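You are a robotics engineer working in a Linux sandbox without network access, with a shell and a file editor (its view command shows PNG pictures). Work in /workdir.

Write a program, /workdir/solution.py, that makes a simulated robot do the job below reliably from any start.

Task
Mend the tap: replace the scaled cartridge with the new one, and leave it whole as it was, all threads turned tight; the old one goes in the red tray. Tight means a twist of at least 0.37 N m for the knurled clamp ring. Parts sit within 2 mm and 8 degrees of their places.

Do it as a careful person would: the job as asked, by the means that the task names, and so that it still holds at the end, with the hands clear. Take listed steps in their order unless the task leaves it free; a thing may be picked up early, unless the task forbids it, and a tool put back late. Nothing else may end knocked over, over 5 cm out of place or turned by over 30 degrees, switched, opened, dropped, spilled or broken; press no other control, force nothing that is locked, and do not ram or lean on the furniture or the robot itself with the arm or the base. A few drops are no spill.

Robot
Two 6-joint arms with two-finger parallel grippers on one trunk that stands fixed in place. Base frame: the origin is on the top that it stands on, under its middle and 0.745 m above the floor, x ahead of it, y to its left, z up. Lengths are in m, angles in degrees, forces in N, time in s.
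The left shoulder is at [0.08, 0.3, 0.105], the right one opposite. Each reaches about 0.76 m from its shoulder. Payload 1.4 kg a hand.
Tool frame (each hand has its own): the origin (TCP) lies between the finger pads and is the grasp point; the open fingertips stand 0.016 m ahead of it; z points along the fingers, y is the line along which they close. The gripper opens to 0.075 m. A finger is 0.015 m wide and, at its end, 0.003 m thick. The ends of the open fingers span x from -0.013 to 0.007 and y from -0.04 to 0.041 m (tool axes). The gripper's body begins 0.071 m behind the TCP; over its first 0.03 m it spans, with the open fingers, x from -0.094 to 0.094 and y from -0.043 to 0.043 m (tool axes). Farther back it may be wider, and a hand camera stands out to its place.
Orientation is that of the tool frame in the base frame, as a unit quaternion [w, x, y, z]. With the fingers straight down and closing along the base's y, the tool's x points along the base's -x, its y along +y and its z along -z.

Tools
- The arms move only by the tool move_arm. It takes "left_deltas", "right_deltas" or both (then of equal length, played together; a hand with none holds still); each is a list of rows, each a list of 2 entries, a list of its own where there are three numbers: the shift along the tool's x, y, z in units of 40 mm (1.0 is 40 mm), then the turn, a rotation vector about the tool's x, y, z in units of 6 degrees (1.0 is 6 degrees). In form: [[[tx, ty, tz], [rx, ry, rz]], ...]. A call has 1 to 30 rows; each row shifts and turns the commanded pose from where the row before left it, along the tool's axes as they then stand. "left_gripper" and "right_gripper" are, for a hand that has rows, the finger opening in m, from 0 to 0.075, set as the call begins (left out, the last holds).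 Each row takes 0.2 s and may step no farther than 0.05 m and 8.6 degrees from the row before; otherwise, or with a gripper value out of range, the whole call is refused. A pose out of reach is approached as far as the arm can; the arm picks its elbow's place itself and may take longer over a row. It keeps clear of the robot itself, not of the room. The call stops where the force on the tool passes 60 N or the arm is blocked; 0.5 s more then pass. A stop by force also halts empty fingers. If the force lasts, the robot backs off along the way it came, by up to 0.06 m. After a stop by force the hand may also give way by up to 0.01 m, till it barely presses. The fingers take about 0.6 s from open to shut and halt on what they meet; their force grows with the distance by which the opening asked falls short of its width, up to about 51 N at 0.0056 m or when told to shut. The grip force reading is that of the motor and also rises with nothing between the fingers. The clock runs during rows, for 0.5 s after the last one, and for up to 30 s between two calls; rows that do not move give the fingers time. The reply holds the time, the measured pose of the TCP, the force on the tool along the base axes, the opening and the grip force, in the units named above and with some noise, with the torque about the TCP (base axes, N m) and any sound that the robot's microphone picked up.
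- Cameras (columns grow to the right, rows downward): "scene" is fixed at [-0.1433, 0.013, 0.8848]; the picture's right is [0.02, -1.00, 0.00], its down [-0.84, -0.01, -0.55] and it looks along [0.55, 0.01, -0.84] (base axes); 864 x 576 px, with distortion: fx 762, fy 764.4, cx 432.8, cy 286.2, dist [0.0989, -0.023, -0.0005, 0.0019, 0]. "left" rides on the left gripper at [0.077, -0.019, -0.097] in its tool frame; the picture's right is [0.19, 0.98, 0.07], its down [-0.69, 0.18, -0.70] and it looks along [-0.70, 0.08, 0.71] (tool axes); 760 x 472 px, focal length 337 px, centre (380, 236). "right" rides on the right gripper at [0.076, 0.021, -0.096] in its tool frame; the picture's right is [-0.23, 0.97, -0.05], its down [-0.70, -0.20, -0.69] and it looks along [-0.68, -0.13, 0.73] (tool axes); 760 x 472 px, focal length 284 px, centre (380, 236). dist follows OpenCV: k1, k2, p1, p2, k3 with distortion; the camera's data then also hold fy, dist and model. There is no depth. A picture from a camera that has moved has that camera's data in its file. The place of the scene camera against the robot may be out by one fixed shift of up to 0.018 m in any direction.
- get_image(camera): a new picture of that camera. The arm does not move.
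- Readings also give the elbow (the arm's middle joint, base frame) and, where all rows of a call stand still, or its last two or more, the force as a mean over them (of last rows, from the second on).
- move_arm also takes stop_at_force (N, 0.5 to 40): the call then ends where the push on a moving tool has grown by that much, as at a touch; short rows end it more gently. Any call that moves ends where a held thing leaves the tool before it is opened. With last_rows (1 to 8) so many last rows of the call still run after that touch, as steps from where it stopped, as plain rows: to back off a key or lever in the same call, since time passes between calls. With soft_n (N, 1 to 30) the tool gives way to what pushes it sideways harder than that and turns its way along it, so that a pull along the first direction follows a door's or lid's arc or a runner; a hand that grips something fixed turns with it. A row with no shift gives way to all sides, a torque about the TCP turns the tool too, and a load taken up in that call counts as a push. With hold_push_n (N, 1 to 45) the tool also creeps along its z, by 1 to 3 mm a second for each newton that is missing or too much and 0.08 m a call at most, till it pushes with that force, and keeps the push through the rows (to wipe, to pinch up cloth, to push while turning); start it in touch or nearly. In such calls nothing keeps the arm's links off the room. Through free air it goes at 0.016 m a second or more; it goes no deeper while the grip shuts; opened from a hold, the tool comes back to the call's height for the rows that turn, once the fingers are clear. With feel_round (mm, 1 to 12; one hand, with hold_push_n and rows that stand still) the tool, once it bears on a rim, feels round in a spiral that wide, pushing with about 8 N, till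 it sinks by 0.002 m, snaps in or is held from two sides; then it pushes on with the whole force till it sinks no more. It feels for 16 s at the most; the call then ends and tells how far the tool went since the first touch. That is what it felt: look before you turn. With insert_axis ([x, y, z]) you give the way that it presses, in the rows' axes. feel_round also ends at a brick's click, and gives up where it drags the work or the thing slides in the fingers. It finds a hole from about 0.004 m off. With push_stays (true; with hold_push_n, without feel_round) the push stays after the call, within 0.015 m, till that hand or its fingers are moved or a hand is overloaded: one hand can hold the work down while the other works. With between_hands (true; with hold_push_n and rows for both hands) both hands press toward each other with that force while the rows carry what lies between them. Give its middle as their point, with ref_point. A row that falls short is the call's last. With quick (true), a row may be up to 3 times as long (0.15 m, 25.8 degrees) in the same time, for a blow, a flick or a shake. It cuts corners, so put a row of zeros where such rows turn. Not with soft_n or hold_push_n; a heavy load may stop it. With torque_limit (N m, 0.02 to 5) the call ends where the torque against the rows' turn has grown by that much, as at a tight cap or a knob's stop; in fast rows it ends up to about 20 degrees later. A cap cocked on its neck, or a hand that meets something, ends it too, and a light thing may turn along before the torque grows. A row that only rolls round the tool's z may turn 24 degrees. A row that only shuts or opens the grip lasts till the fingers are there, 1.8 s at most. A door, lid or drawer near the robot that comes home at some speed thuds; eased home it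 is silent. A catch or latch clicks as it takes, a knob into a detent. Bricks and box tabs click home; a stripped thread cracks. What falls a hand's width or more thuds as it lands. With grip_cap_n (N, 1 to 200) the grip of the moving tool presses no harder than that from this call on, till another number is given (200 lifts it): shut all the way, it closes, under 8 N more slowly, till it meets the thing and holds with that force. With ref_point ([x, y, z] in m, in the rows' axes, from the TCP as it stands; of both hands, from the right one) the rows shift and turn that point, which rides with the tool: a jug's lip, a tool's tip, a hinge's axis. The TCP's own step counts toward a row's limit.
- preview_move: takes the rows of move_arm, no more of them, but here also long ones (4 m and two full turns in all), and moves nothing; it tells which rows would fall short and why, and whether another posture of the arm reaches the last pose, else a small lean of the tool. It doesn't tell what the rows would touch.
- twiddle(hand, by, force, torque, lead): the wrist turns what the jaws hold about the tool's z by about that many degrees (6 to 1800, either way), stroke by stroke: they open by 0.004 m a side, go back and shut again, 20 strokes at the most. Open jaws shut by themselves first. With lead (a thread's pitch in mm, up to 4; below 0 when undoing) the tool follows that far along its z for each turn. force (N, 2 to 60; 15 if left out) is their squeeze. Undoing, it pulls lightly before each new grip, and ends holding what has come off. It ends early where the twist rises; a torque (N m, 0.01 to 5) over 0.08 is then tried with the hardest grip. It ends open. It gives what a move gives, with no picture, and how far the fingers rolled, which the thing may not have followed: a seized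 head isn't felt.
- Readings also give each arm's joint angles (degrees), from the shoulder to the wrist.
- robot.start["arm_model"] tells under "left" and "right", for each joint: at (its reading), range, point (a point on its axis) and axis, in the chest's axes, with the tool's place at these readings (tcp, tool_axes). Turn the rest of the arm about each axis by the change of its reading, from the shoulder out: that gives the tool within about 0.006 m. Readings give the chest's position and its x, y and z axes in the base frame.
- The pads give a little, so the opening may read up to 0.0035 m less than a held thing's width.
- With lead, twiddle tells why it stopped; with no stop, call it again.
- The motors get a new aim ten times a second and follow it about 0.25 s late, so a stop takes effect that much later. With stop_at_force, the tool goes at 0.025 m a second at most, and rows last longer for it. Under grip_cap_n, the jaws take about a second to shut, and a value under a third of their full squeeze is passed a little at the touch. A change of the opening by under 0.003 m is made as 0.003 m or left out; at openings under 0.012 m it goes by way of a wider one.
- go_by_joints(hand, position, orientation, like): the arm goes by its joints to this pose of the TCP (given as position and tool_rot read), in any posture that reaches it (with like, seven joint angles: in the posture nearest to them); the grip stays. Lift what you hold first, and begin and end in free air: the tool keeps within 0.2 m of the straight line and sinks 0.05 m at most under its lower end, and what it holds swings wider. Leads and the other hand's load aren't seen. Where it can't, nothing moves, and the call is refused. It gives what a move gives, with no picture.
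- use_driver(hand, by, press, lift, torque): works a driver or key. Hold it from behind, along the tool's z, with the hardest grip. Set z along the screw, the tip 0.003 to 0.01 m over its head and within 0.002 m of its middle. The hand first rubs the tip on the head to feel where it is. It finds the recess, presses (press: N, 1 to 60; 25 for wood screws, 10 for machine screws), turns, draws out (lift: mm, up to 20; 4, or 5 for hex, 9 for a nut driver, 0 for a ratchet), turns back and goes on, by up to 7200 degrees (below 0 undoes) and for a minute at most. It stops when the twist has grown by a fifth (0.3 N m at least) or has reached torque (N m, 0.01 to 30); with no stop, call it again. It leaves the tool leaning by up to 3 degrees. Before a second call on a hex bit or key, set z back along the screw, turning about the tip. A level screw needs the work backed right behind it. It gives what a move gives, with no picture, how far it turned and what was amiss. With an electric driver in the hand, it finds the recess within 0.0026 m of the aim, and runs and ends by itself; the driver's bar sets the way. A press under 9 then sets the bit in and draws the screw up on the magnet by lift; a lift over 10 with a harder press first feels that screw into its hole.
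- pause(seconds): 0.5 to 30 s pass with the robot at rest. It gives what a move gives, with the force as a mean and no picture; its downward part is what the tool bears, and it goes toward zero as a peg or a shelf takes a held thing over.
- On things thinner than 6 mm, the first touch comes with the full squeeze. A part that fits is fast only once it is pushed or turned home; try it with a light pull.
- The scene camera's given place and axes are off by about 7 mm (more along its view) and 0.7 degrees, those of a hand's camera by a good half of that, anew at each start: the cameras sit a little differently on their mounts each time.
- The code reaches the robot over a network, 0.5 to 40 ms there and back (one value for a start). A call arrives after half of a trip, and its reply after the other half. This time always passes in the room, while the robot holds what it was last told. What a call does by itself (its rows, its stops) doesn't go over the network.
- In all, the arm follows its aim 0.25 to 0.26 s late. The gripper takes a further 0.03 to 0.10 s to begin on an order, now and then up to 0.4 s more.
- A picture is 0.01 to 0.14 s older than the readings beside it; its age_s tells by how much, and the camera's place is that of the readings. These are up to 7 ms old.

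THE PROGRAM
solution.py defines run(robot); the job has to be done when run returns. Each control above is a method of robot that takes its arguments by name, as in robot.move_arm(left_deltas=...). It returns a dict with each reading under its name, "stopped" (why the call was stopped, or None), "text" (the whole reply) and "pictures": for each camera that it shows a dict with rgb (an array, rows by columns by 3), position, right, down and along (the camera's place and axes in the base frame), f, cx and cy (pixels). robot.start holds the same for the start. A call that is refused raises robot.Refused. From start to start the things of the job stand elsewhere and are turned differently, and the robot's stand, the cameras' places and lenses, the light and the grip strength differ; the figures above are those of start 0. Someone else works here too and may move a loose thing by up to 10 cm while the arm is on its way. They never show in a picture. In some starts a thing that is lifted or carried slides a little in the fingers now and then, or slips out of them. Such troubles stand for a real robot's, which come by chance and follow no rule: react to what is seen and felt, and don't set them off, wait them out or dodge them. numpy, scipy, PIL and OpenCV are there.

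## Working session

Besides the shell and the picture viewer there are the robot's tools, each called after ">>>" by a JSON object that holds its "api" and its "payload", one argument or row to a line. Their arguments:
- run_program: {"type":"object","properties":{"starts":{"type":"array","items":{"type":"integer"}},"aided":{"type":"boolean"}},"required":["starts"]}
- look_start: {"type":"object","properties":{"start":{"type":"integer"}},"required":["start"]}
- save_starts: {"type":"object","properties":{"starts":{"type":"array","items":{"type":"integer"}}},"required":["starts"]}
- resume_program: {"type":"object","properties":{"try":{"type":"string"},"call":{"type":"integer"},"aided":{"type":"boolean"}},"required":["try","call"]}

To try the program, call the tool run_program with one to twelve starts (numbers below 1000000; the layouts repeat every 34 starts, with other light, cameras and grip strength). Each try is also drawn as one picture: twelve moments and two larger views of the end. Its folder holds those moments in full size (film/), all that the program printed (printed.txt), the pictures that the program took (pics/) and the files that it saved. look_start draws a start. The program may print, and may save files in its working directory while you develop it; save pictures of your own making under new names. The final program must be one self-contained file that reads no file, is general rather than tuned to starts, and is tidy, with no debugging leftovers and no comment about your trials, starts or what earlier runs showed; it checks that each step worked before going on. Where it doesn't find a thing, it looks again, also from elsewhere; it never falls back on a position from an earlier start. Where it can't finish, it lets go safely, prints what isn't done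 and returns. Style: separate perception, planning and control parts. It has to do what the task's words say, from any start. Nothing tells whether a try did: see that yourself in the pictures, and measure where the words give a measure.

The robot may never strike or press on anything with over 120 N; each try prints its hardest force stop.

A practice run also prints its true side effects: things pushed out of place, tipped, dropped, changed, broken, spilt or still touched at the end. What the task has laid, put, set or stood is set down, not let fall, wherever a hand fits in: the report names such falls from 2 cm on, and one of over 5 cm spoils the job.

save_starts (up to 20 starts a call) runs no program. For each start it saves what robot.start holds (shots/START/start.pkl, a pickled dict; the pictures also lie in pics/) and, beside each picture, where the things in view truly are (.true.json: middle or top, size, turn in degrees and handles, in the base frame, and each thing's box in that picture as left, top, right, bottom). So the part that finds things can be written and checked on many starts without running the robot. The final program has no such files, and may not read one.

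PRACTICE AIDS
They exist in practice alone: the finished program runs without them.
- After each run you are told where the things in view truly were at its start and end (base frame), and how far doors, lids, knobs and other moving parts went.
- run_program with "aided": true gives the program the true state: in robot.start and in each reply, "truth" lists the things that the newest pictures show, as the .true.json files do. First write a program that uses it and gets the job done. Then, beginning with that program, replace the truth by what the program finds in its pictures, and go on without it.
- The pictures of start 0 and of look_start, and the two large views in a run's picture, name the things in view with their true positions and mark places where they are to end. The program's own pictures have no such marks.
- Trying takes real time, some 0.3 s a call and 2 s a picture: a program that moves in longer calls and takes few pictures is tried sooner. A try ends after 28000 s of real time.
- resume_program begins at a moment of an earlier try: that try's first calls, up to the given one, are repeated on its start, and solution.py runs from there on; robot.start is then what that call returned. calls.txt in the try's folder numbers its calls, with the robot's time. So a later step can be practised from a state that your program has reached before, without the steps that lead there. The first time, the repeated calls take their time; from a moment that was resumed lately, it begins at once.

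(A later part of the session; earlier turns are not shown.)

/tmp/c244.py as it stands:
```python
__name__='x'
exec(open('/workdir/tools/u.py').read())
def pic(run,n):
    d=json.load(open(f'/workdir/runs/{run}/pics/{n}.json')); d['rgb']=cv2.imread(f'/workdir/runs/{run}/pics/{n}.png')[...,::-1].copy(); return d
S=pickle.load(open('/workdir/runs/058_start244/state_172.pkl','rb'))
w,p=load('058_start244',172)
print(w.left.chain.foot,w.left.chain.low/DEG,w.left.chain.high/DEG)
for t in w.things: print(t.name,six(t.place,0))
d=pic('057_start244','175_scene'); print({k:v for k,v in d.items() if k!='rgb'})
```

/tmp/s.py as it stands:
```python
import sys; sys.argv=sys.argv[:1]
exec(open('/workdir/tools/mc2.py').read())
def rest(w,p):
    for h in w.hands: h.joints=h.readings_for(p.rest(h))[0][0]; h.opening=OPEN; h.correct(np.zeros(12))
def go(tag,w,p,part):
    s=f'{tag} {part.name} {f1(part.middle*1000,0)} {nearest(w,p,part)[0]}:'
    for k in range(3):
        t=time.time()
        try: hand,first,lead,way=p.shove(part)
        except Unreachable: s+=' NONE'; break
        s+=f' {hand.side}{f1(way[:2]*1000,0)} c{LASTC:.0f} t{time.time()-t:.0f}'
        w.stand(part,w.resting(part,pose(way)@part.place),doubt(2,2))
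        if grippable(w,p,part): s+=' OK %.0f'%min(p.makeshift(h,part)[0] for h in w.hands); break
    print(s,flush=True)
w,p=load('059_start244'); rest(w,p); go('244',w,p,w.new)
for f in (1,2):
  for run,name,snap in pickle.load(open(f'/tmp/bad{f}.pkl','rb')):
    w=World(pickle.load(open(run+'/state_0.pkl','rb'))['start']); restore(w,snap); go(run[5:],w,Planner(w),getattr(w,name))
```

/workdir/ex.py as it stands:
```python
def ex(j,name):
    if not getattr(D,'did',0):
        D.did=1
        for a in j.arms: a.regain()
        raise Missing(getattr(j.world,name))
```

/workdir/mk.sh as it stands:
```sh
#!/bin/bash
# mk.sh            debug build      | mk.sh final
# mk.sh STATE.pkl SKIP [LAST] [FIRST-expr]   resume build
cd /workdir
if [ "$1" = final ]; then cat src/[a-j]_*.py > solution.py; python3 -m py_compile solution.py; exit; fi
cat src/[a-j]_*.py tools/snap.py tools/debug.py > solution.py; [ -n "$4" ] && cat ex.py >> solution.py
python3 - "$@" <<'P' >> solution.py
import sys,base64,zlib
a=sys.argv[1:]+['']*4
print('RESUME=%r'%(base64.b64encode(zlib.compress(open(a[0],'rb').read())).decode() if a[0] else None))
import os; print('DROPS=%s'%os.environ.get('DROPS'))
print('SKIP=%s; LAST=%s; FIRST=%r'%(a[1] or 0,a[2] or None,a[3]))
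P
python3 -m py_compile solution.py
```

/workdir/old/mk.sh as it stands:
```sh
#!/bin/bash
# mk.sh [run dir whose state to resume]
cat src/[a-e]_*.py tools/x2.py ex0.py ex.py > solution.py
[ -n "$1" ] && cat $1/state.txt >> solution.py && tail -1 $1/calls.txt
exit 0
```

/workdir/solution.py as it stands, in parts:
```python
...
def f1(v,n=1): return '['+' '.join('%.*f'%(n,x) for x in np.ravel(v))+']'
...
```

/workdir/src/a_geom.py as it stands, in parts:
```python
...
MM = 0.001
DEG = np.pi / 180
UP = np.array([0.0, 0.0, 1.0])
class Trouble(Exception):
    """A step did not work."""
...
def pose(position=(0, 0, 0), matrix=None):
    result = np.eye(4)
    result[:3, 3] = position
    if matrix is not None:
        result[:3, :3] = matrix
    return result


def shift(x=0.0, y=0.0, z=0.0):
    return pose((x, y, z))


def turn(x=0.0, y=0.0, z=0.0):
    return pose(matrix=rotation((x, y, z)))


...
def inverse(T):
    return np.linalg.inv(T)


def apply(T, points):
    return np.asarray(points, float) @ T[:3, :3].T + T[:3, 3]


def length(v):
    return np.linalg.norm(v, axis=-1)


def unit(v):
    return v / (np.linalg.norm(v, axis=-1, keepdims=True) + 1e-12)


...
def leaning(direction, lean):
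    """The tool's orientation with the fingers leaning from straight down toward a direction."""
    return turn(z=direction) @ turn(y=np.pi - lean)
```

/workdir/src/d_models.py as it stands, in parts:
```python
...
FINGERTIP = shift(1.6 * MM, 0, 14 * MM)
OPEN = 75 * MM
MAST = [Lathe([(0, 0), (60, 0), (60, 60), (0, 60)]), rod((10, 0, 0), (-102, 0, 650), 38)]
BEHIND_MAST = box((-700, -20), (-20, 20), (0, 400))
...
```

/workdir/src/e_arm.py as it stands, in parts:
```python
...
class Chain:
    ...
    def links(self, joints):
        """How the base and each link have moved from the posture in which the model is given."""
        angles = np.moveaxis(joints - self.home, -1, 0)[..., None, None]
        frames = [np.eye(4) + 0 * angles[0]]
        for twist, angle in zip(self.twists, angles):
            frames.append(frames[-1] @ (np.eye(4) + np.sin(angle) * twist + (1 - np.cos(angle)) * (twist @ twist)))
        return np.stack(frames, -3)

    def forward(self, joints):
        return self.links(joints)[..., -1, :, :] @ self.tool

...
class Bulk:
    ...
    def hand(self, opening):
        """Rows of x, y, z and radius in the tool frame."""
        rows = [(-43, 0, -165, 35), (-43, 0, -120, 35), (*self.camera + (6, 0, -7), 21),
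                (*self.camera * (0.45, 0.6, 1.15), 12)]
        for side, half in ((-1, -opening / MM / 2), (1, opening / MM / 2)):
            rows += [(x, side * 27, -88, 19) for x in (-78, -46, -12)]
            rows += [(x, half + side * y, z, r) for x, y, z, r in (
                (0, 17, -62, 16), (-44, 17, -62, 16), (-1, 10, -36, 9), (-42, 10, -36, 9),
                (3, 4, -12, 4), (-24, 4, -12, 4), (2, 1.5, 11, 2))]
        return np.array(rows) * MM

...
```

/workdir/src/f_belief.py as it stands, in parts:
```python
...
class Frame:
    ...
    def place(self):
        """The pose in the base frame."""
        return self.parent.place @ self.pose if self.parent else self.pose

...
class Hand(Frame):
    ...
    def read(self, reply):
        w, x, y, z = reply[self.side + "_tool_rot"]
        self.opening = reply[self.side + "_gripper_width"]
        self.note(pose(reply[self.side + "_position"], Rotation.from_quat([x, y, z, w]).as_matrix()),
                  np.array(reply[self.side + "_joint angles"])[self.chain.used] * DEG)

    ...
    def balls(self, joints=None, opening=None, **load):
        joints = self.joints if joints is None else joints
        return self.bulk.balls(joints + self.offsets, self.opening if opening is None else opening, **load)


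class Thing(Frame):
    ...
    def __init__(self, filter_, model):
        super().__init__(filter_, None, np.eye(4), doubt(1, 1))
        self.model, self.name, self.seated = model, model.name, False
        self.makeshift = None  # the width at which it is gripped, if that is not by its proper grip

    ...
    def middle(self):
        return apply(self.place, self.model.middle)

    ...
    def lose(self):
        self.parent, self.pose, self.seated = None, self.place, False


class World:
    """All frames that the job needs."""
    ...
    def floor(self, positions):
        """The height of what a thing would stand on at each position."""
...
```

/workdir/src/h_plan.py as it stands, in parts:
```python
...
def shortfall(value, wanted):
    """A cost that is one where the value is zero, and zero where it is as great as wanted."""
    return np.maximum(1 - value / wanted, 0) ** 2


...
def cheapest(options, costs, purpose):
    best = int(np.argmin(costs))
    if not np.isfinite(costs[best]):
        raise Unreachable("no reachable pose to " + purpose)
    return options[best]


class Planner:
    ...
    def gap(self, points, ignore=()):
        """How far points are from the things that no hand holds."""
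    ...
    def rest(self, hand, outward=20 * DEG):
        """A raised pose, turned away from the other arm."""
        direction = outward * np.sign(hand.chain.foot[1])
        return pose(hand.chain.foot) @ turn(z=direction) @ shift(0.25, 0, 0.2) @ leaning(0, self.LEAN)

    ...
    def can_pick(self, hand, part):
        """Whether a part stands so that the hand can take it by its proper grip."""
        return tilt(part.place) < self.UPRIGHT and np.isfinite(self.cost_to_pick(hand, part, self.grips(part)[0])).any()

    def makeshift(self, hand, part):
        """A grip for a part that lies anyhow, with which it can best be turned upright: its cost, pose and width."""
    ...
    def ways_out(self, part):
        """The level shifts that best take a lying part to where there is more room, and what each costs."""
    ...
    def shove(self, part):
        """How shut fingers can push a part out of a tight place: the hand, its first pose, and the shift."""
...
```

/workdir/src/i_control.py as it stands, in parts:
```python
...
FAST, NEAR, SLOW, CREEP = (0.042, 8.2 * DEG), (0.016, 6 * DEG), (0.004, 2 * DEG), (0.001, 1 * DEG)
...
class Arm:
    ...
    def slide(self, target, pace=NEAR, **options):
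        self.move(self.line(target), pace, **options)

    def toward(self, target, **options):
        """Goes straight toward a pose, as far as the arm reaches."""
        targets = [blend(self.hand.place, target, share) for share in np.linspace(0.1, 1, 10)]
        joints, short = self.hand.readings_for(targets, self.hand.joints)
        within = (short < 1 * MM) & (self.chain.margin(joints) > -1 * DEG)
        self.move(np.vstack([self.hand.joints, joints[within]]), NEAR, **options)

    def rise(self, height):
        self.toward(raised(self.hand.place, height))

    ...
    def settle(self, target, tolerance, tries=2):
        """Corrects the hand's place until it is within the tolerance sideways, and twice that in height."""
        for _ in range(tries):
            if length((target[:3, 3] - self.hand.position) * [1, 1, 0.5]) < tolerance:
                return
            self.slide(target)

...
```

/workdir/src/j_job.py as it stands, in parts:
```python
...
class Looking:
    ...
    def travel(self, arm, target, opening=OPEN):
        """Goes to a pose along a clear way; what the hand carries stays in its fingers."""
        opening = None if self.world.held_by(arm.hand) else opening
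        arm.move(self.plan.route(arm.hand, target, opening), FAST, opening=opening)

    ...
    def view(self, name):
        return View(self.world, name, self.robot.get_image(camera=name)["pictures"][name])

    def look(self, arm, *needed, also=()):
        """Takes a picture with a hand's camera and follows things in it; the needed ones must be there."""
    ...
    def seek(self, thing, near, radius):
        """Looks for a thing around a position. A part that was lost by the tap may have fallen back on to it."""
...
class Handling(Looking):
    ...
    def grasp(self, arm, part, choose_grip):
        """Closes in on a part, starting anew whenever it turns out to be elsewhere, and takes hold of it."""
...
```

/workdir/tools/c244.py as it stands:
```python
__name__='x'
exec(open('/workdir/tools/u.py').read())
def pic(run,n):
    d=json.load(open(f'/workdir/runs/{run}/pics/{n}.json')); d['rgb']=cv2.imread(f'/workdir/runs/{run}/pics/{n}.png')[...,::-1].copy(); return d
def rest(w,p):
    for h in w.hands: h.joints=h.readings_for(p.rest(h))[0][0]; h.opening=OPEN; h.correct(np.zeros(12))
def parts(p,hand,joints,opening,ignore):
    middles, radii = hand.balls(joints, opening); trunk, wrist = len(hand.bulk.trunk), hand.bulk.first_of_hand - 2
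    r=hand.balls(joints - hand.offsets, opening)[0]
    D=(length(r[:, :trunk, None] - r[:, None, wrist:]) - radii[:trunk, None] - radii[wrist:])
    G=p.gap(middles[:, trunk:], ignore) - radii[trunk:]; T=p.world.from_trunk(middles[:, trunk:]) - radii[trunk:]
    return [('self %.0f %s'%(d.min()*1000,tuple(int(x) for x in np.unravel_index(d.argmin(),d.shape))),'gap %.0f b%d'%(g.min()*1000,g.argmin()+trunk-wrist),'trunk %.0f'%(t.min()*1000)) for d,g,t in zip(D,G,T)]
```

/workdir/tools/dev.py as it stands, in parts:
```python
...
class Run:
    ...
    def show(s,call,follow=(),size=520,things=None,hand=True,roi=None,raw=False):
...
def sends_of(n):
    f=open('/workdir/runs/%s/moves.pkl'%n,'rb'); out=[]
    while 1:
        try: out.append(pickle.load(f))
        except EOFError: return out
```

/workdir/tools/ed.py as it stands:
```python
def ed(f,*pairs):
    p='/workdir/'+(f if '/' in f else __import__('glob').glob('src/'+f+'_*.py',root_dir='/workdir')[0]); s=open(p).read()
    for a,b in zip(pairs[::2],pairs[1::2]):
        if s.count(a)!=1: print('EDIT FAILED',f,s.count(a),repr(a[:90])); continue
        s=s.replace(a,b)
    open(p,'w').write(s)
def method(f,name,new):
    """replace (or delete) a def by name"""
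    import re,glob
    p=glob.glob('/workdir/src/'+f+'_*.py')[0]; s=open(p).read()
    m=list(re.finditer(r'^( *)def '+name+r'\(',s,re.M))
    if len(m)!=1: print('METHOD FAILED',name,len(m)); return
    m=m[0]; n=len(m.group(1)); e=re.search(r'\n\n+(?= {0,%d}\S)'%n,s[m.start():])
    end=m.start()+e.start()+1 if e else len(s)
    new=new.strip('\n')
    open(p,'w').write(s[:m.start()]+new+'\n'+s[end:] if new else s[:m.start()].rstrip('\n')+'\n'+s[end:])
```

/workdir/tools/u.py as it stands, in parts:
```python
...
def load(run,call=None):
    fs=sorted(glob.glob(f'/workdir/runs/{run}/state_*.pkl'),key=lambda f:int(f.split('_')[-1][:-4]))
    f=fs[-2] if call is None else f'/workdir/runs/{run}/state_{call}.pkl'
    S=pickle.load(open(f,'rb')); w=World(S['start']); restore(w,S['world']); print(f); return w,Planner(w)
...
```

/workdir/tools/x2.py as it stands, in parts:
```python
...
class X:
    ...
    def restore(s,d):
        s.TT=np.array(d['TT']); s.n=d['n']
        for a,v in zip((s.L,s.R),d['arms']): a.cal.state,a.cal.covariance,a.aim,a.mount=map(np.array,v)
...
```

```bash
cd /workdir && export OMP_NUM_THREADS=1 OPENBLAS_NUM_THREADS=1 && cat > /tmp/s2.py <<'P'
import sys; sys.argv=sys.argv[:1]
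exec(open('/workdir/tools/mc2.py').read())
_cost=Planner.cost
def cost(self,*a,**k):
    c=_cost(self,*a,**k); log.append(int(np.isfinite(c).sum())); return c
Planner.cost=cost
for f in (1,2):
  for run,name,snap in pickle.load(open(f'/tmp/bad{f}.pkl','rb')):
    if name=='lever': continue
    w=World(pickle.load(open(run+'/state_0.pkl','rb'))['start']); restore(w,snap); p=Planner(w); part=getattr(w,name); log=[]
    try: p.shove(part)
    except Unreachable:
        print(run,name,f1(part.middle*1000,0),' '.join(f1(a[:2]*1000,0) for a,c in p.ways_out(part))); print(log)
P
timeout 570 python3 /tmp/s2.py
```

```text
runs/039_start108 ring [122 273 4] [32 -32] [39 -23] [43 -12] [45 78] [78 -45] [87 -23] [64 -64] [45 0] [87 23] [39 22] [43 12] [90 0] [23 -39] [23 87] [32 32] [78 45] [23 -87] [45 -78] [64 64] [-0 -90]
[0, 0, 0, 0, 0, 0, 0, 0, 0, 0, 0, 0, 0, 2, 0, 0, 0, 0, 0, 0, 16, 3, 0, 0, 0, 0, 0, 0, 0, 0, 0, 0, 0, 0, 0, 0, 2, 0, 0, 0, 0, 0, 0, 0]
runs/043_start238 old [568 31 11] [-23 -87] [-0 -90] [-45 -78] [23 -87] [-0 -45] [12 -43] [-12 -43] [23 -39] [45 -78] [43 12] [45 0] [32 -32] [43 -12] [39 -23] [39 22] [78 45] [64 -64] [-23 -39] [87 23] [64 64]
[0, 0, 0, 0, 0, 0, 0, 0, 0, 0, 0, 0, 0, 0, 0, 0, 0, 0, 0, 0, 0, 0, 0, 0, 0, 0, 0, 0, 0, 0, 0, 0, 0, 0, 0, 0, 0, 0, 0, 0]
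runs/043_start238 new [473 -35 11] [-0 -90] [23 -87] [45 -78] [-23 -87] [64 -64] [78 -45] [32 -32] [23 -39] [39 -23] [87 -23] [12 -43] [90 0] [43 -12] [-45 -78] [87 23] [-0 -45] [45 0] [78 45] [43 12] [-64 -64]
[0, 0, 0, 0, 0, 0, 0, 0, 0, 0, 0, 0, 0, 0, 0, 0, 0, 2, 0, 0, 0, 0, 0, 0, 0, 0, 0, 0, 0, 0, 0, 0, 0, 0, 0, 2, 0, 0, 0, 9, 0, 2, 0, 0]
runs/055_start62 dome [124 340 9] [45 -78] [23 87] [45 78] [64 -64] [87 -23] [23 39] [78 -45] [0 90] [23 -87] [32 32] [64 64] [39 22] [90 0] [43 12] [12 43] [45 0] [43 -12] [32 -32] [23 -39] [39 -23]
[0, 2, 0, 0, 0, 0, 0, 0, 10, 1, 0, 4, 0, 0, 0, 0, 0, 0, 2, 0, 0, 0, 0, 0, 0, 0, 0, 0, 0, 0, 0, 0, 3, 0, 0, 0, 0, 0, 0, 0, 0, 0, 0, 0, 0, 0]
runs/035_start105 ring [569 34 -2] [-23 -87] [-0 -90] [23 -87] [64 64] [45 -78] [78 45] [64 -64] [45 78] [87 23] [78 -45] [90 0] [87 -23] [45 0] [43 12] [43 -12] [39 22] [39 -23] [32 -32] [23 -39] [32 32]
[0, 0, 0, 7, 0, 0, 7, 0, 0, 7, 0, 3, 0, 0, 0, 0, 0, 3, 0, 0, 7, 0, 0, 0, 0, 7, 0, 0, 0, 0, 37, 0, 0, 32, 0, 0, 37, 0, 17, 0, 0, 0, 0, 0, 17, 0, 0, 32, 0, 0, 0, 0, 37, 0]
runs/055_start56 ring [135 271 5] [64 -64] [45 -78] [78 -45] [87 23] [87 -23] [90 0] [23 -87] [43 -12] [45 0] [39 -23] [43 12] [32 -32] [39 22] [78 45] [23 -39] [32 32] [-0 -90] [12 -43] [64 64] [23 39]
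[0, 0, 0, 0, 0, 0, 5, 3, 0, 0, 0, 0, 0, 0, 0, 0, 0, 1, 0, 22, 3, 0, 5, 1, 1, 0, 1, 0, 2, 0, 0, 0, 0, 0, 0, 0, 0, 0, 0, 0, 0, 0, 0, 0, 0, 1, 0, 0, 0, 1, 0, 1, 0]
```

```bash
cd /workdir && export OMP_NUM_THREADS=1 OPENBLAS_NUM_THREADS=1 && grep -n "def distance" -A8 src/b_shapes.py | head -60; grep -n "^def pose" -A8 src/a_geom.py; python3 - <<'P'
exec(open('tools/ed.py').read())
method('h','ways_out','''    def ways_out(self, part):
        """The level shifts by which a part can be pushed, and what it costs to have it where each ends."""
        ways = np.array([turn(z=angle * DEG)[:3, 0] * far for angle in range(0, 360, 15) for far in (0.045, 0.09)])
        hull = apply(part.place, part.model.hull)
        room = self.gap(hull + ways[:, None, None] * np.linspace(0, 1, 8)[:, None, None], [part]).min(2)
        reach = np.min([length((part.middle + ways - hand.chain.foot)[:, :2]) for hand in self.world.hands], 0)
        costs = 7 * np.log(reach / 0.29) ** 2 + 8 * shortfall(room[:, -1], 60 * MM)
        free = room.min(1) > min(room[0, 0], 0) - 3 * MM
        return list(zip(ways[free], costs[free]))
''')
method('h','shove','''    def pushes(self, part, way):
        """Where shut fingertips may begin and end to shift a part: behind it, or in its hole."""
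        spot, top = np.r_[part.middle[:2], self.world.floor(part.middle)], apply(part.place, part.model.hull)[:, 2].max()
        lines = [[spot + UP * 9 * MM - unit(way) * back * MM, spot + UP * 9 * MM - unit(way) * 22 * MM + way]
                 for back in (32, 44, 60)]
        if not part.model.period and abs(part.place[2, 2]) > np.cos(self.UPRIGHT):
            lines.append(np.r_[spot[:2], top - 9 * MM] + np.outer([0, 1.1], way))
        return [line for line in lines if self.gap(np.array(line), [part]).min() > 5 * MM]

    def shove(self, part):
        """How a part that cannot be gripped is pushed to a freer place: by which hand, from and to which pose."""
        turns = np.array([leaning(side * DEG, lean * DEG) @ turn(z=roll * DEG) @ inverse(FINGERTIP)
                          for side in range(0, 360, 20) for lean in (12, 26, 40, 54) for roll in range(0, 360, 20)])
        options = [(np.inf, None)]
        for hand in self.world.hands:
            costs = self.cost(hand, pose(part.middle) @ turns, 0.0, [part], 10 * MM) + 4 * turns[:, 2, 2]
            handy = turns[np.argsort(costs)[:min(np.isfinite(costs).sum(), 120)]]
            for way, cost in self.ways_out(part) if len(handy) else ():
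                for begin, end in self.pushes(part, way):
                    chosen, costs = handy, cost + 4 * handy[:, 2, 2]
                    for point, out in ((begin, 0), (end, 0), ((begin + end) / 2, 0), (begin, 1)):
                        targets = pose(point + out * 25 * MM * UP) @ chosen @ shift(z=-out * 25 * MM)
                        costs = costs + 0.5 * self.cost(hand, targets, 0.0, [] if point is begin else [part])
                        chosen, costs = chosen[np.argsort(costs)[:40]], np.sort(costs)[:40]
                        if np.isinf(costs[0]):
                            break
                    options.append((costs[0], (hand, pose(begin) @ chosen[0], pose(end) @ chosen[0], way)))
        costs, options = zip(*options)
        return cheapest(options, costs, "push the " + part.name + " clear")
''')
P
timeout 570 python3 /tmp/s.py
```

```text
22:    def distance(self, points):
23-        """How far points are from the cylinder or box around the solid; below zero inside it."""
24-        beyond = self.beyond(points)
25-        return length(np.maximum(beyond, 0)) + np.minimum(beyond.max(-1), 0)
26-
27-
28-class Lathe(Solid):
29-    """A body of revolution about z. The profile (radius, height in mm) runs counter-clockwise."""
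30-    CELL = 0.25 * MM
38:def pose(position=(0, 0, 0), matrix=None):
39-    result = np.eye(4)
40-    result[:3, 3] = position
41-    if matrix is not None:
42-        result[:3, :3] = matrix
43-    return result
44-
45-
46-def shift(x=0.0, y=0.0, z=0.0):
/workdir/runs/059_start244/state_183.pkl
244 new cartridge [144 301 11] trunk: left[23 -87] c6 t4 OK 10
039_start108 clamp ring [122 273 4] trunk: left[23 87] c13 t2 OK 24
039_start109 lever [212 276 11] new cartridge: left[-0 -90] c1 t6 OK 19
043_start238 old cartridge [568 31 11] leaflet: NONE
043_start238 new cartridge [473 -35 11] leaflet: right[39 22] c5 t1 NONE
043_start238 lever [303 128 28] tap: left[-64 64] c0 t4 left[45 0] c-2 t13 OK 25
055_start62 dome [124 340 9] trunk: left[0 90] c12 t2 OK -1
055_start63 lever [241 161 31] tap: left[87 23] c4 t5 OK 27
035_start104 lever [829 -15 6] leaflet: NONE
035_start105 clamp ring [569 34 -2] leaflet: right[78 45] c5 t3 NONE
039_start119 new cartridge [115 261 13] trunk: left[-0 -90] c12 t2 OK 11
039_start120 dome [667 -18 13] leaflet: right[-45 78] c2 t13 OK 16
055_start56 clamp ring [135 271 5] trunk: left[23 -87] c7 t4 OK 1
```

```bash
cd /workdir && export OMP_NUM_THREADS=1 OPENBLAS_NUM_THREADS=1 && python3 - <<'P'
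exec(open('tools/ed.py').read())
method('h','ways_out','''    def ways_out(self, part):
        """The level shifts by which a part can be pushed, and what it costs to have it where each ends."""
        ways = np.array([turn(z=angle * DEG)[:3, 0] * far for angle in range(0, 360, 15) for far in (0.045, 0.09)])
        hull = apply(part.place, part.model.hull)
        room = self.gap(hull + ways[:, None, None] * np.linspace(0, 1, 8)[:, None, None], [part]).min(2)
        reach = np.min([length((part.middle + ways - hand.chain.foot)[:, :2]) for hand in self.world.hands], 0)
        costs = 7 * np.log(reach / 0.29) ** 2 + 8 * shortfall(room[:, -1], 60 * MM)
        free = room.min(1) > min(room[0, 0], 0) - 3 * MM
        return zip(ways[free], costs[free])
''')
method('h','pushes','''    def pushes(self, part):
        """How shut fingertips can shift a part: their first and last point, whether that is in its hole, and a cost."""
        foot = np.r_[part.middle[:2], self.world.floor(part.middle) + 9 * MM]
        hole = np.r_[part.middle[:2], apply(part.place, part.model.hull)[:, 2].max() - 9 * MM]
        result = []
        for way, cost in self.ways_out(part):
            result += [(foot - unit(way) * back * MM, foot + way - unit(way) * 22 * MM, False, cost + 5)
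                       for back in (32, 44, 60)]
            if not part.model.period and abs(part.place[2, 2]) > np.cos(self.UPRIGHT):
                result.append((hole, hole + 1.1 * way, True, cost))
        return [push for push in result if self.gap(np.array(push[:2]), [part]).min() > 5 * MM]
''')
method('h','shove','''    def shove(self, part):
        """How a part is best pushed to a freer place: the hand, its first and last pose, and its way in."""
        turns = np.array([leaning(side * DEG, lean * DEG) @ turn(z=roll * DEG) @ inverse(FINGERTIP)
                          for side in range(0, 360, 20) for lean in (12, 26, 40, 54) for roll in range(0, 360, 20)])
        options, pushes = [(np.inf, None)], self.pushes(part)
        for hand in self.world.hands:
            costs = self.cost(hand, pose(part.middle) @ turns, 0.0, [part], 10 * MM) + 4 * turns[:, 2, :3] @ WEDGE
            handy = turns[np.argsort(costs)[:min(np.isfinite(costs).sum(), 120)]]
            for first, last, in_hole, cost in pushes if len(handy) else ():
                chosen, costs = handy, cost + (4 + 20 * in_hole) * (1 + handy[:, 2, :3] @ WEDGE)
                for share, out in ((0, 0), (1, 0), (0.5, 0), (0, 45 * MM), (1, 45 * MM)):
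                    targets = pose(first + share * (last - first)) @ chosen @ pose(-out * WEDGE)
                    costs = costs + 0.5 * self.cost(hand, targets, 0.0, [part] if share or in_hole else [])
                    chosen, costs = chosen[np.argsort(costs)[:40]], np.sort(costs)[:40]
                    if np.isinf(costs[0]):
                        break
                options.append((costs[0], (hand, pose(first) @ chosen[0], pose(last) @ chosen[0])))
        costs, options = zip(*options)
        return cheapest(options, costs, "push the " + part.name + " clear")
''')
ed('h','the hand, its first and last pose, and its way in."""','by which hand, and from and to which pose of it."""')
ed('d','OPEN = 75 * MM\n','WEDGE = np.array([np.sin(22 * DEG), 0, np.cos(22 * DEG)])  # the way that the wedge of a finger points\nOPEN = 75 * MM\n')
P
sed -i 's/try: hand,first,lead,way=p.shove(part)/try: hand,first,last=p.shove(part); a=(first@FINGERTIP)[:3,3]; b=(last@FINGERTIP)[:3,3]; inh=length((a-part.middle)[:2])<.001; way=(b-a)\/1.1 if inh else (b+unit(b-a)*.022-part.middle)*[1,1,0]; s+=" hole"*int(inh)+" slant%.0f"%(np.arccos(-first[2,:3]@WEDGE)\/DEG)/' /tmp/s.py; timeout 570 python3 /tmp/s.py
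```

```text
/workdir/runs/059_start244/state_183.pkl
244 new cartridge [144 301 11] trunk: slant45 left[23 -87] c16 t4 OK 10
039_start108 clamp ring [122 273 4] trunk: hole slant30 right[43 -12] c16 t3 OK 22
039_start109 lever [212 276 11] new cartridge: slant15 left[-0 -90] c10 t6 OK 19
043_start238 old cartridge [568 31 11] leaflet: NONE
043_start238 new cartridge [473 -35 11] leaflet: slant53 right[43 12] c14 t2 slant46 right[39 23] c11 t2 NONE
043_start238 lever [303 128 28] tap: slant45 left[-64 64] c10 t4 slant19 left[45 0] c7 t15 OK 25
055_start62 dome [124 340 9] trunk: hole slant24 left[45 -78] c12 t4 OK -1
055_start63 lever [241 161 31] tap: slant9 left[87 23] c12 t6 OK 27
035_start104 lever [829 -15 6] leaflet: NONE
035_start105 clamp ring [569 34 -2] leaflet: hole slant34 right[-23 -87] c8 t5 OK 18
039_start119 new cartridge [115 261 13] trunk: slant36 left[-0 -90] c22 t2 OK 11
039_start120 dome [667 -18 13] leaflet: hole slant34 right[-87 -23] c8 t20 OK 16
055_start56 clamp ring [135 271 5] trunk: hole slant21 right[23 -87] c10 t6 OK 1
```

```bash
cd /workdir && export OMP_NUM_THREADS=1 OPENBLAS_NUM_THREADS=1 && python3 - <<'P'
exec(open('tools/ed.py').read())
method('j','pick_up','''    def shove(self, part):
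        """Pushes a part out of a tight place with shut fingers, and finds where it has come to lie."""
        self.rest(self.right, self.left)
        hand, *ends = self.plan.shove(part)
        arm, (first, last) = self.arms[self.world.hands.index(hand)], inverse(part.place) @ np.array(ends)
        self.travel(arm, part.place @ first @ pose(-45 * MM * WEDGE), 0.0)
        self.look(arm, part)
        arm.settle(part.place @ first @ pose(-30 * MM * WEDGE), 2 * MM)
        arm.slide(part.place @ first)
        arm.slide(part.place @ last, SLOW)
        arm.toward(hand.place @ pose(-45 * MM * WEDGE))
        part.lose()
        self.seek(part, (part.place @ last)[:3, 3], 0.15)

    def taker_of(self, part, arms):
        """The first of two arms that can grip a part properly, else the one that can do so best anyhow, or None."""
        for arm in (arms[0], *arms):
            if arm is self.right:
                self.rest(self.right, self.left)
            if self.plan.can_pick(arm.hand, part):
                return arm
            self.rest(self.right)
        costs = [self.plan.makeshift(arm.hand, part)[0] for arm in arms]
        return arms[np.argmin(costs)] if np.isfinite(min(costs)) else None

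    def pick_up(self, part, arms, choose_grip):
        """Takes a loose part, which is first pushed elsewhere if it lies badly for that. Gives the arm that has it."""
        for arm in arms:
            if part.parent is arm.hand:
                return arm
        part.fumbles += 1
        if part.fumbles % 3 == 0:
            with contextlib.suppress(Unreachable):
                self.shove(part)
        for _ in range(4):
            arm = self.taker_of(part, arms)
            if arm:
                self.grasp(arm, part, choose_grip if self.plan.can_pick(arm.hand, part) else self.plan.grip_anyhow)
                part.fumbles = 0
                arm.rise(45 * MM if part.makeshift else 25 * MM)
                return arm
            self.shove(part)
        raise Trouble("the " + part.name + " lies where it cannot be gripped")
''')
ed('f','''        self.makeshift = None  # the width''','''        self.fumbles = 0  # how often in a row the hands have set out to pick it up in vain
        self.makeshift = None  # the width''')
P
./mk.sh runs/059_start244/state_183.pkl 5 6; tail -3 runs/059_start244/calls.txt; grep -n ">attempt\|>seek\|TROUBLE" runs/054_start237/say.txt | head; ls runs/054_start237 runs/052_start237 | grep state | tr '\n' ' '
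```

```text
182 309.8 s move_arm
183 309.8 s get_image
184 315.7 s move_arm
1: 346     0 >attempt push_on lever
53: 380   717             !! TROUBLE Trouble nothing was felt under the lever
77: 389   732             !! TROUBLE Trouble nothing was felt under the lever
101: 398   747             !! TROUBLE Trouble nothing was felt under the lever
125: 407   761             !! TROUBLE Trouble nothing was felt under the lever
149: 416   776             !! TROUBLE Trouble nothing was felt under the lever
173: 425   791             !! TROUBLE Trouble nothing was felt under the lever
197: 434   807             !! TROUBLE Trouble nothing was felt under the lever
221: 443   823             !! TROUBLE Trouble nothing was felt under the lever
239: 451   834       !! TROUBLE Trouble nothing was felt under the lever
state_346.pkl state_369.pkl state_371.pkl state_395.pkl state_397.pkl state_416.pkl state_440.pkl state_461.pkl state_482.pkl state_503.pkl state_525.pkl state_346.pkl state_380.pkl state_382.pkl state_389.pkl state_391.pkl state_398.pkl state_400.pkl state_407.pkl state_409.pkl state_416.pkl state_418.pkl state_425.pkl state_427.pkl state_434.pkl state_436.pkl state_452.pkl 
```

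>>> {"api": "resume_program", "payload": {
  "try": "059_start244",
  "call": 183,
  "aided": true
}}

```text
start 244: the program ran to its end; ended at 514 s after 126 calls; force stops 0; side effects: none; picture: runs/060_start244/film.png
truly, at the start (base frame, m): spare basin mixer middle [0.179, 0.116, 0.057], turned -76.0 degrees; new cartridge middle [0.247, 0.303, 0.035], turned 134.0 degrees; dome cover middle [0.21, 0.124, 0.117], turned -76.0 degrees; mixer lever middle [0.178, 0.116, 0.154], turned -76.0 degrees; lever plug middle [0.21, 0.124, 0.163], turned -76.0 degrees; red tray top [0.296, -0.058, 0.001], turned -101.0 degrees; grey spares tray middle [0.31, 0.339, 0.003], turned -88.0 degrees; mixer leaflet middle [0.556, 0.257, 0.129], turned -94.0 degrees; orange t-shirt middle [0.522, -0.073, 0.018], its own corners (two of the hem, then the upper outer ends) [[0.573, -0.051, 0.0], [0.518, -0.079, -0.002], [0.491, -0.011, -0.002], [0.563, -0.189, -0.002]], the middle of its top edge [0.476, -0.107, -0.002], 22% lying open; red tray middle [0.296, -0.058, 0.011], turned -101.0 degrees
truly, at the end (base frame, m): spare basin mixer middle [0.179, 0.116, 0.057], turned -76.0 degrees; new cartridge middle [0.208, 0.124, 0.117], turned -76.0 degrees; knurled clamp ring middle [0.275, 0.386, 0.009], turned 92.0 degrees; dome cover middle [0.349, 0.165, 0.013], turned -60.0 degrees; mixer lever middle [0.345, 0.307, 0.017], turned -20.0 degrees; lever plug middle [0.356, 0.338, 0.027], turned -20.0 degrees; scaled cartridge middle [0.291, -0.07, 0.035], turned -60.0 degrees; red tray top [0.296, -0.058, 0.001], turned -101.0 degrees; grey spares tray middle [0.31, 0.339, 0.003], turned -88.0 degrees; mixer leaflet middle [0.556, 0.257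, 0.129], turned -94.0 degrees; red tray middle [0.296, -0.058, 0.011], turned -101.0 degrees; orange t-shirt middle [0.522, -0.073, 0.018], its own corners (two of the hem, then the upper outer ends) [[0.573, -0.051, 0.0], [0.518, -0.079, -0.002], [0.491, -0.011, -0.002], [0.563, -0.189, -0.002]], the middle of its top edge [0.476, -0.107, -0.002], 22% lying open
The tap is mended.
```

```bash
cd /workdir; grep -v "see . \(tap\|grey\|red\|clamp\|dome\|lever\|leaflet\|old\)" runs/060_start244/say.txt | head -64 | cut -c1-150; cat runs/054_start237/calls.txt | sed -n '1p;344,348p'; head -5 runs/044_start237/say.txt | cut -c1-120
```

```text
 183     0 >attempt push_on new cartridge
 183     0   >push_on new cartridge
 183     0     >put_on new cartridge
 183     0       >fetch new cartridge
 183     0         >pick_up new cartridge _ choose_grip
 183     0           >taker_of new cartridge _
 183     0             >rest right
 183     0             >rest right
 183     0             >rest right left
 184   312               . move l 10 {'left_gripper': 0.075} [286.3 381.7 200.4] w74.9 g0 F [-2 -2 -3] Tz0.02  
 184   312             >rest right
 184   312           >shove new cartridge
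 184   312             >rest right left
 185   320             . move l 11 {'left_gripper': 0.0} [151.3 369.9 54.4] w0.0 g40 F [0 -0 1] Tz-0.03  
 186   320             see l new cartridge True 0.72/0.73 n119 d[1.3 0.6 3.5 -0.3 -0.3 0.7]  err[41 0 18 169]
 187   321             . move l 2  [142.1 360.6 43.3] w0.0 g41 F [2 0 1] Tz0.06  
 188   322             . move l 3  [131.0 342.5 21.2] w0.0 g41 F [-0 1 -1] Tz-0.01  
 189   328             . move l 28  [156.7 237.8 19.9] w0.0 g41 F [0 -0 -0] Tz-0.05  
 190   330             . move l 4  [172.5 264.1 51.8] w0.0 g40 F [-2 -1 -0] Tz0.04  
 190   330             >seek new cartridge _ 0.15
 190   330               >rest right left
 191   332                 . move l 11 {'left_gripper': 0.075} [289.3 381.3 199.5] w75.0 g0 F [0 -0 -1] Tz0.02  
 192   332               search scene new cartridge 0.43 [175 190 30 78 -85 -88]
 192   332               see s new cartridge True 0.49/0.49 n301 d[-8.6 -12.4 2.4 -10.0 7.0 0.6]  err[38 -16 28 164]
 192   332               >inspect new cartridge
 192   332                 >rest right
 193   338                 . move l 7 {'left_gripper': 0.075} [159.2 220.6 100.3] w75.0 g0 F [2 -2 2] Tz0.03  
 194   338                 search left new cartridge 0.65 [183 213 10 71 -71 -82]
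 194   338                 see l new cartridge True 0.73/0.73 n299 d[-0.0 -0.0 -0.0 -0.0 0.0 0.1]  err[42 -4 17 172]
 195   347                 . move l 18 {'left_gripper': 0.075} [164.0 220.9 88.4] w75.0 g0 F [1 0 1] Tz0.02  
 196   347                 search left new cartridge 0.59 [182 212 11 73 -70 -85]
 196   347                 see l new cartridge True 0.69/0.69 n278 d[-0.0 0.1 0.0 0.0 -0.0 0.3]  err[42 -5 18 169]
 196   347           >taker_of new cartridge _
 196   347             >rest right
 196   347             >rest right
 196   347             >rest right left
 197   354               . move l 15 {'left_gripper': 0.075} [289.6 378.5 201.1] w75.0 g0 F [1 -1 0] Tz0.02  
 197   354             >rest right
 197   354           >grasp left new cartridge grip_anyhow
 198   357             . move l 8 {'left_gripper': 0.075} [134.5 219.7 70.5] w75.0 g0 F [2 0 2] Tz-0.06  
 199   357             see l new cartridge True 0.77/0.77 n297 d[2.2 1.2 -0.2 -0.1 0.3 0.4]  err[42 -5 18 169]
 200   358             . move l 4 {'left_gripper': 0.061000000000000006} [145.5 217.1 47.8] w60.6 g0 F [-10 3 11] Tz-0.24  
 201   358             see l new cartridge True 0.73/0.73 n269 d[-0.6 -0.9 0.4 -0.3 0.3 -0.2]  err[42 -5 18 169]
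 202   360             . move l 3  [147.2 215.4 44.8] w60.1 g0 F [-19 12 28] Tz-0.56  
 203   360             . move l 1  [146.9 215.3 44.8] w60.1 g0 F [-19 10 29] Tz-0.60  
 204   361             . move l 1  [146.7 215.4 44.5] w60.1 g0 F [-18 11 28] Tz-0.59  
 205   363             . move l 5  [146.5 215.9 75.2] w61.0 g0 F [-1 -2 -1] Tz0.06  
 206   364             . move l 1 {'left_gripper': 0.075} [134.1 220.2 63.2] w75.0 g0 F [1 0 2] Tz-0.02  
 207   364             see l new cartridge True 0.77/0.77 n269 d[1.0 1.3 -0.6 0.1 0.1 0.3]  err[42 -5 18 169]
 208   365             . move l 4 {'left_gripper': 0.061000000000000006} [150.2 221.2 38.2] w60.8 g0 F [-4 1 4] Tz-0.04  
 209   365             see l new cartridge True 0.74/0.74 n268 d[-0.3 0.3 0.2 -0.0 0.2 0.1]  err[42 -5 18 169]
 210   366             . move l 2  [151.1 219.7 34.3] w60.2 g0 F [-10 8 18] Tz-0.23  
 211   367             . move l 1  [151.2 219.6 34.2] w60.2 g0 F [-12 8 21] Tz-0.31  
 212   368             . move l 1  [151.4 219.8 34.2] w60.1 g0 F [-10 7 22] Tz-0.13  
 213   369             . move l 4  [151.8 219.7 63.2] w61.0 g0 F [0 0 -1] Tz0.01  
 214   371             . move l 6 {'left_gripper': 0.075} [157.0 223.3 64.7] w75.0 g0 F [0 -2 1] Tz0.01  
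 215   371             see l new cartridge True 0.70/0.70 n299 d[0.7 -0.9 0.4 -0.2 -0.1 0.1]  err[42 -5 18 169]
 216   372             . move l 3 {'left_gripper': 0.061000000000000006} [155.5 219.9 35.7] w61.0 g0 F [0 1 1] Tz-0.02  
 217   372             see l new cartridge True 0.68/0.68 n297 d[0.8 0.2 -0.2 0.0 -0.2 0.1]  err[42 -5 18 169]
 218   374             . move l 2  [155.1 217.8 20.8] w60.9 g0 F [-0 0 3] Tz0.01  
 219   374             . move l 1  [154.7 217.8 21.3] w61.0 g0 F [0 0 -1] Tz0.05  
 220   375             . move l 1  [154.4 217.5 21.8] w60.9 g0 F [-0 1 -0] Tz0.09  
 220   375             >close_on left new cartridge _
 221   376               . move l 1 {'grip_cap_n': 200, 'left_gripper': 0.0} [154.8 216.9 22.0] w33.9 g58 F [0 1 0] Tz-0.01  
1 0.1 s get_image
344 614.9 s get_image
345 617.2 s move_arm
346 618.7 s move_arm
347 621.9 s move_arm
348 624.0 s move_arm
 336     0 >attempt ex _
 337   625   . go_b l 0  [301.7 385.8 202.8] w74.8 g0 F [-1 -1 -2] Tz-0.01  
 338   626   . go_b r 0  [302.2 -386.1 200.0] w74.5 g0 F [1 -1 0] Tz0.02  
 338   626   >recover _
 338   626     >get_clear
```

```bash
cd /workdir && export OMP_NUM_THREADS=1 OPENBLAS_NUM_THREADS=1 && cat > /tmp/b.py <<'P'
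exec(open('/workdir/tools/c244.py').read())
r=Run('060_start244'); ims=[]
for c in (199,201,209,217):
    v=r.view(c); w=r.w; p=Planner(w); h=w.left
    print(c,f1(h.joints/DEG,0),parts(p,h,h.joints[None],.061,[w.new]),f1(h.camera.position*1000,0))
    m,rad=h.balls(); n=h.bulk.first_of_hand
    for k in (n+2,n+4,n+14): print('   ',f1(m[k]*1000,0),rad[k])
    print('   +x body',[f1(apply(h.place,np.array([94,y,-86])*MM)*1000,0) for y in (-40,40)])
    ims.append(r.show(c,size=600))
cv2.imwrite('/workdir/view/a.png',np.vstack([np.hstack(ims[:2]),np.hstack(ims[2:])]))
P
python3 /tmp/b.py; ls runs/060_start244/film
```

```text
199 [54 -38 141 69 104 40] [('self 14 (2, 19)', 'gap 25 b13', 'trunk 25')] [30 214 139]
    [22 207 140] 0.021
    [184 171 174] 0.019
    [193 224 178] 0.019
   +x body ['[21 189 121]', '[34 267 128]']
201 [49 -35 145 61 102 35] [('self 20 (2, 19)', 'gap 16 b10', 'trunk 28')] [43 214 118]
    [34 208 119] 0.021
    [197 169 149] 0.019
    [206 222 154] 0.019
   +x body ['[33 189 100]', '[46 268 108]']
209 [47 -34 147 59 103 35] [('self 21 (2, 19)', 'gap 11 b10', 'trunk 26')] [47 214 108]
    [39 207 108] 0.021
    [202 173 139] 0.019
    [210 226 145] 0.019
   +x body ['[38 189 89]', '[49 268 98]']
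217 [24 -20 142 59 82 14] [('self 12 (3, 4)', 'gap 5 b10', 'trunk 45')] [83 230 136]
    [75 223 141] 0.021
    [241 190 121] 0.019
    [248 243 115] 0.019
   +x body ['[69 202 127]', '[80 281 118]']
00_283s.png
01_301s.png
02_320s.png
03_332s.png
04_354s.png
05_374s.png
06_397s.png
07_420s.png
08_443s.png
09_467s.png
10_493s.png
11_514s.png
```

View /workdir/view/a.png

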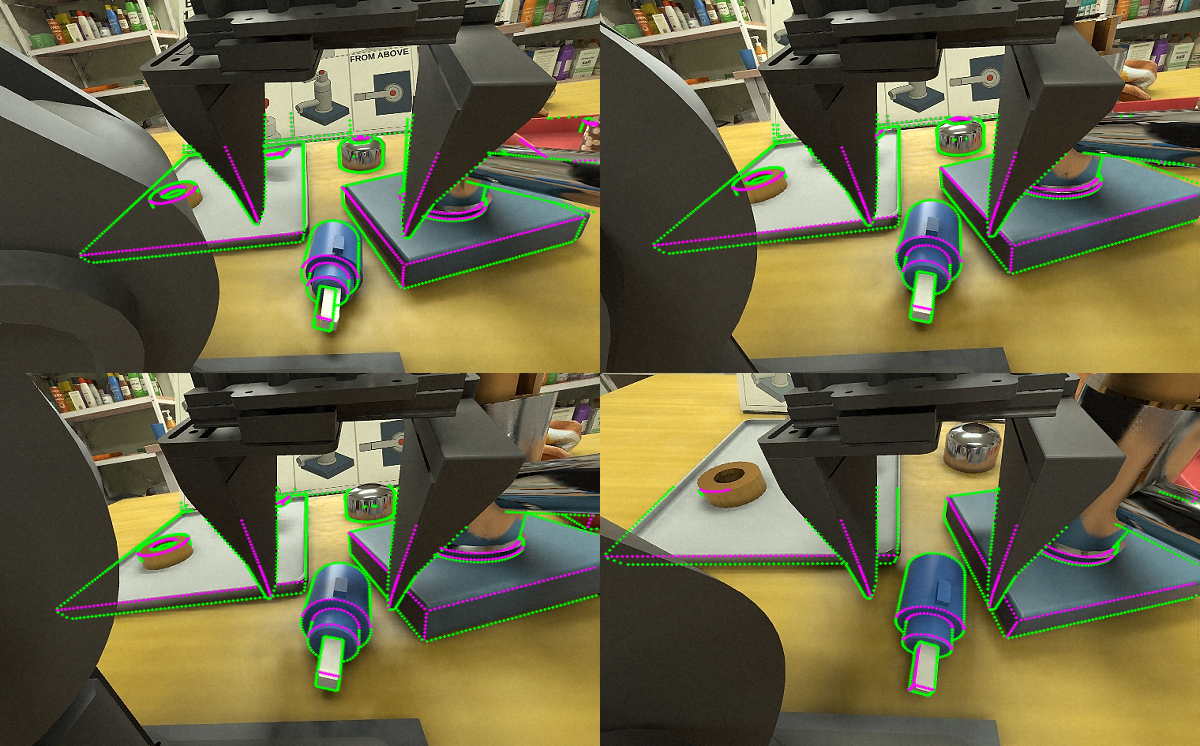

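```bash
cd /workdir && export OMP_NUM_THREADS=1 OPENBLAS_NUM_THREADS=1 && cp -r src bak/src_ctx12b && cat > /tmp/b.py <<'P'
exec(open('/workdir/tools/c244.py').read())
r=Run('060_start244'); S={s['call']:s for s in sends_of('060_start244')}
for look,calls in ((201,(200,202,203,204)),(209,(210,211,212))):
  v=r.view(look); w=r.w; h=w.left
  for c in calls:
    s=S[c]; T=h.chain.forward(s['q']+h.offsets); F=np.array(s['F']); M=np.array(s['T'])
    p0=T[:3,3]+np.cross(F,M)/(F@F); pts=p0+np.outer(np.linspace(-.2,.2,401),unit(F))
    d=Planner(w).gap(pts,[t for t in w.things if t is not w.tap]); 
    rim=apply(w.tap.place,np.array([[R*np.cos(a),R*np.sin(a),z] for R,z in ((.0211,.120),(.028,.104)) for a in np.arange(0,6.28,.1)]))
    loc=apply(inverse(T),rim)*1000
    print(c,f1(F,0),f1(M,2),'line in tool',f1(apply(inverse(T),p0)*1000,0),f1(T[:3,:3].T@unit(F),2),'rim nearest in tool',f1(loc[np.abs(loc[:,1]).argmin()],0),
      'spout',f1(apply(inverse(T)@w.tap.place,np.array([0,-.106,.089]))*1000,0),'shoulder',f1(apply(inverse(T),h.chain.links(s['q'])[1][:3,:3]@h.chain.points[1]+h.chain.links(s['q'])[1][:3,3])*1000,0))
    print('     lag',f1((s['aims'][-1]-s['q'])/DEG))
P
python3 /tmp/b.py
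```

```text
200 [-10 3 11] [-1.24 -1.35 -0.24] line in tool [-93 -52 -57] [0.46 0.15 -0.88] rim nearest in tool [-94 -45 -34] spout [2 -117 -53] shoulder [73 62 -75]
     lag [-0.9 1.1 1.7 -3.1 0.5 -0.1]
202 [-19 12 28] [-3.10 -3.13 -0.56] line in tool [-94 -58 -54] [0.35 0.28 -0.90] rim nearest in tool [-93 -44 -34] spout [2 -117 -53] shoulder [73 61 -81]
     lag [-0.7 3.5 4.1 -5.6 1.8 1.0]
203 [-19 10 29] [-3.05 -3.28 -0.60] line in tool [-99 -59 -51] [0.33 0.24 -0.91] rim nearest in tool [-93 -44 -34] spout [3 -117 -53] shoulder [72 61 -80]
     lag [-0.8 3.6 4.3 -5.8 2.0 1.2]
204 [-18 11 28] [-2.97 -3.08 -0.59] line in tool [-97 -59 -52] [0.33 0.26 -0.91] rim nearest in tool [-93 -44 -35] spout [2 -117 -53] shoulder [72 61 -81]
     lag [-1.0 3.8 4.4 -5.9 2.2 1.3]
210 [-10 8 18] [-1.88 -1.75 -0.23] line in tool [-90 -60 -46] [0.22 0.35 -0.91] rim nearest in tool [-90 -49 -47] spout [5 -119 -68] shoulder [70 62 -90]
     lag [-0.4 2.8 2.6 -4.4 -0.0 -0.3]
211 [-12 8 21] [-2.09 -2.07 -0.31] line in tool [-92 -58 -46] [0.27 0.31 -0.91] rim nearest in tool [-89 -49 -48] spout [5 -119 -68] shoulder [70 62 -90]
     lag [-0.5 2.9 2.7 -4.5 -0.1 -0.4]
212 [-10 7 22] [-2.20 -1.80 -0.13] line in tool [-84 -62 -36] [0.17 0.30 -0.94] rim nearest in tool [-92 -49 -47] spout [5 -119 -68] shoulder [71 61 -90]
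     lag [-0.1 3.1 2.9 -4.5 0.2 0.3]
```

View /workdir/runs/060_start244/film/05_374s.png

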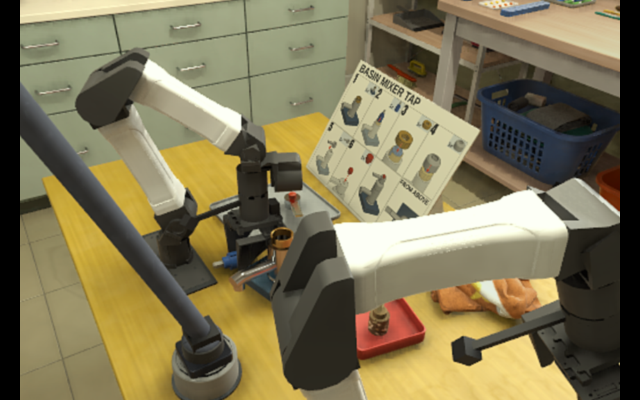

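```bash
cd /workdir && export OMP_NUM_THREADS=1 OPENBLAS_NUM_THREADS=1 && cat > /tmp/b.py <<'P'
exec(open('/workdir/tools/c244.py').read())
r=Run('060_start244'); S={s['call']:s for s in sends_of('060_start244')}
for look,calls in ((201,(200,202,204)),(209,(208,210,212)),(217,(216,218,220))):
  v=r.view(look); w=r.w; h=w.left; p=Planner(w)
  for c in calls:
    s=S[c]; T=h.chain.forward(s['q']+h.offsets); half=30.3
    out=[]
    for x,y,z,rad in ((-44,17,-62,16),(-60,17,-62,16),(-68,17,-62,16),(-62,20,-60,15),(-70,22,-62,12),(-42,10,-36,9)):
        out.append(p.gap(apply(T,np.array([[x,-half-y,z]])*MM),[t for t in w.things if t is not w.tap])[0]*1000-rad)
    rim=apply(inverse(T)@w.tap.place,np.array([[R*np.cos(a),R*np.sin(a),z] for R,z in ((.0211,.120),) for a in np.arange(0,6.28,.785)]))*1000
    print(c,'F%.0f'%length(np.array(s['F'])),f1(out), ' '.join(f1(x,0) for x in rim[np.argsort(-rim[:,0])[:3]]))
P
python3 /tmp/b.py
```

```text
200 F15 [16.2 7.5 2.9 5.0 2.6 20.3] [-79 -64 -56] [-80 -80 -58] [-89 -52 -52]
202 F36 [15.4 6.6 2.5 4.1 2.3 19.3] [-79 -63 -57] [-80 -79 -58] [-89 -52 -53]
204 F35 [15.4 6.5 2.7 4.0 2.3 19.5] [-79 -64 -57] [-80 -80 -58] [-89 -52 -53]
208 F6 [11.2 0.4 -2.6 -2.7 -1.2 19.7] [-77 -68 -68] [-77 -84 -70] [-87 -57 -64]
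210 F22 [10.8 -0.9 -4.5 -4.0 -3.4 18.8] [-77 -68 -70] [-78 -84 -71] [-88 -56 -65]
212 F26 [10.8 -1.0 -4.7 -4.1 -3.6 18.8] [-78 -67 -70] [-78 -84 -71] [-88 -56 -66]
216 F1 [4.8 0.0 -0.4 -2.4 -1.2 16.8] [-46 -103 -73] [-46 -87 -75] [-58 -115 -73]
218 F3 [2.9 -2.0 -2.5 -4.5 -3.3 14.9] [-46 -103 -88] [-46 -87 -90] [-57 -114 -88]
220 F1 [2.8 -2.7 -3.4 -5.1 -4.3 14.8] [-47 -86 -89] [-48 -102 -87] [-59 -74 -91]
```

```bash
cd /workdir && python3 - <<'P'
exec(open('tools/ed.py').read())
ed('e','(0, 17, -62, 16), (-44, 17, -62, 16), (-1, 10, -36, 9), (-42, 10, -36, 9),','(0, 17, -62, 16), (-44, 17, -62, 16), (-72, 17, -62, 15), (-1, 10, -36, 9), (-42, 10, -36, 9),')
P
./mk.sh runs/054_start237/state_346.pkl 8 9
```

```text
(no output)
```

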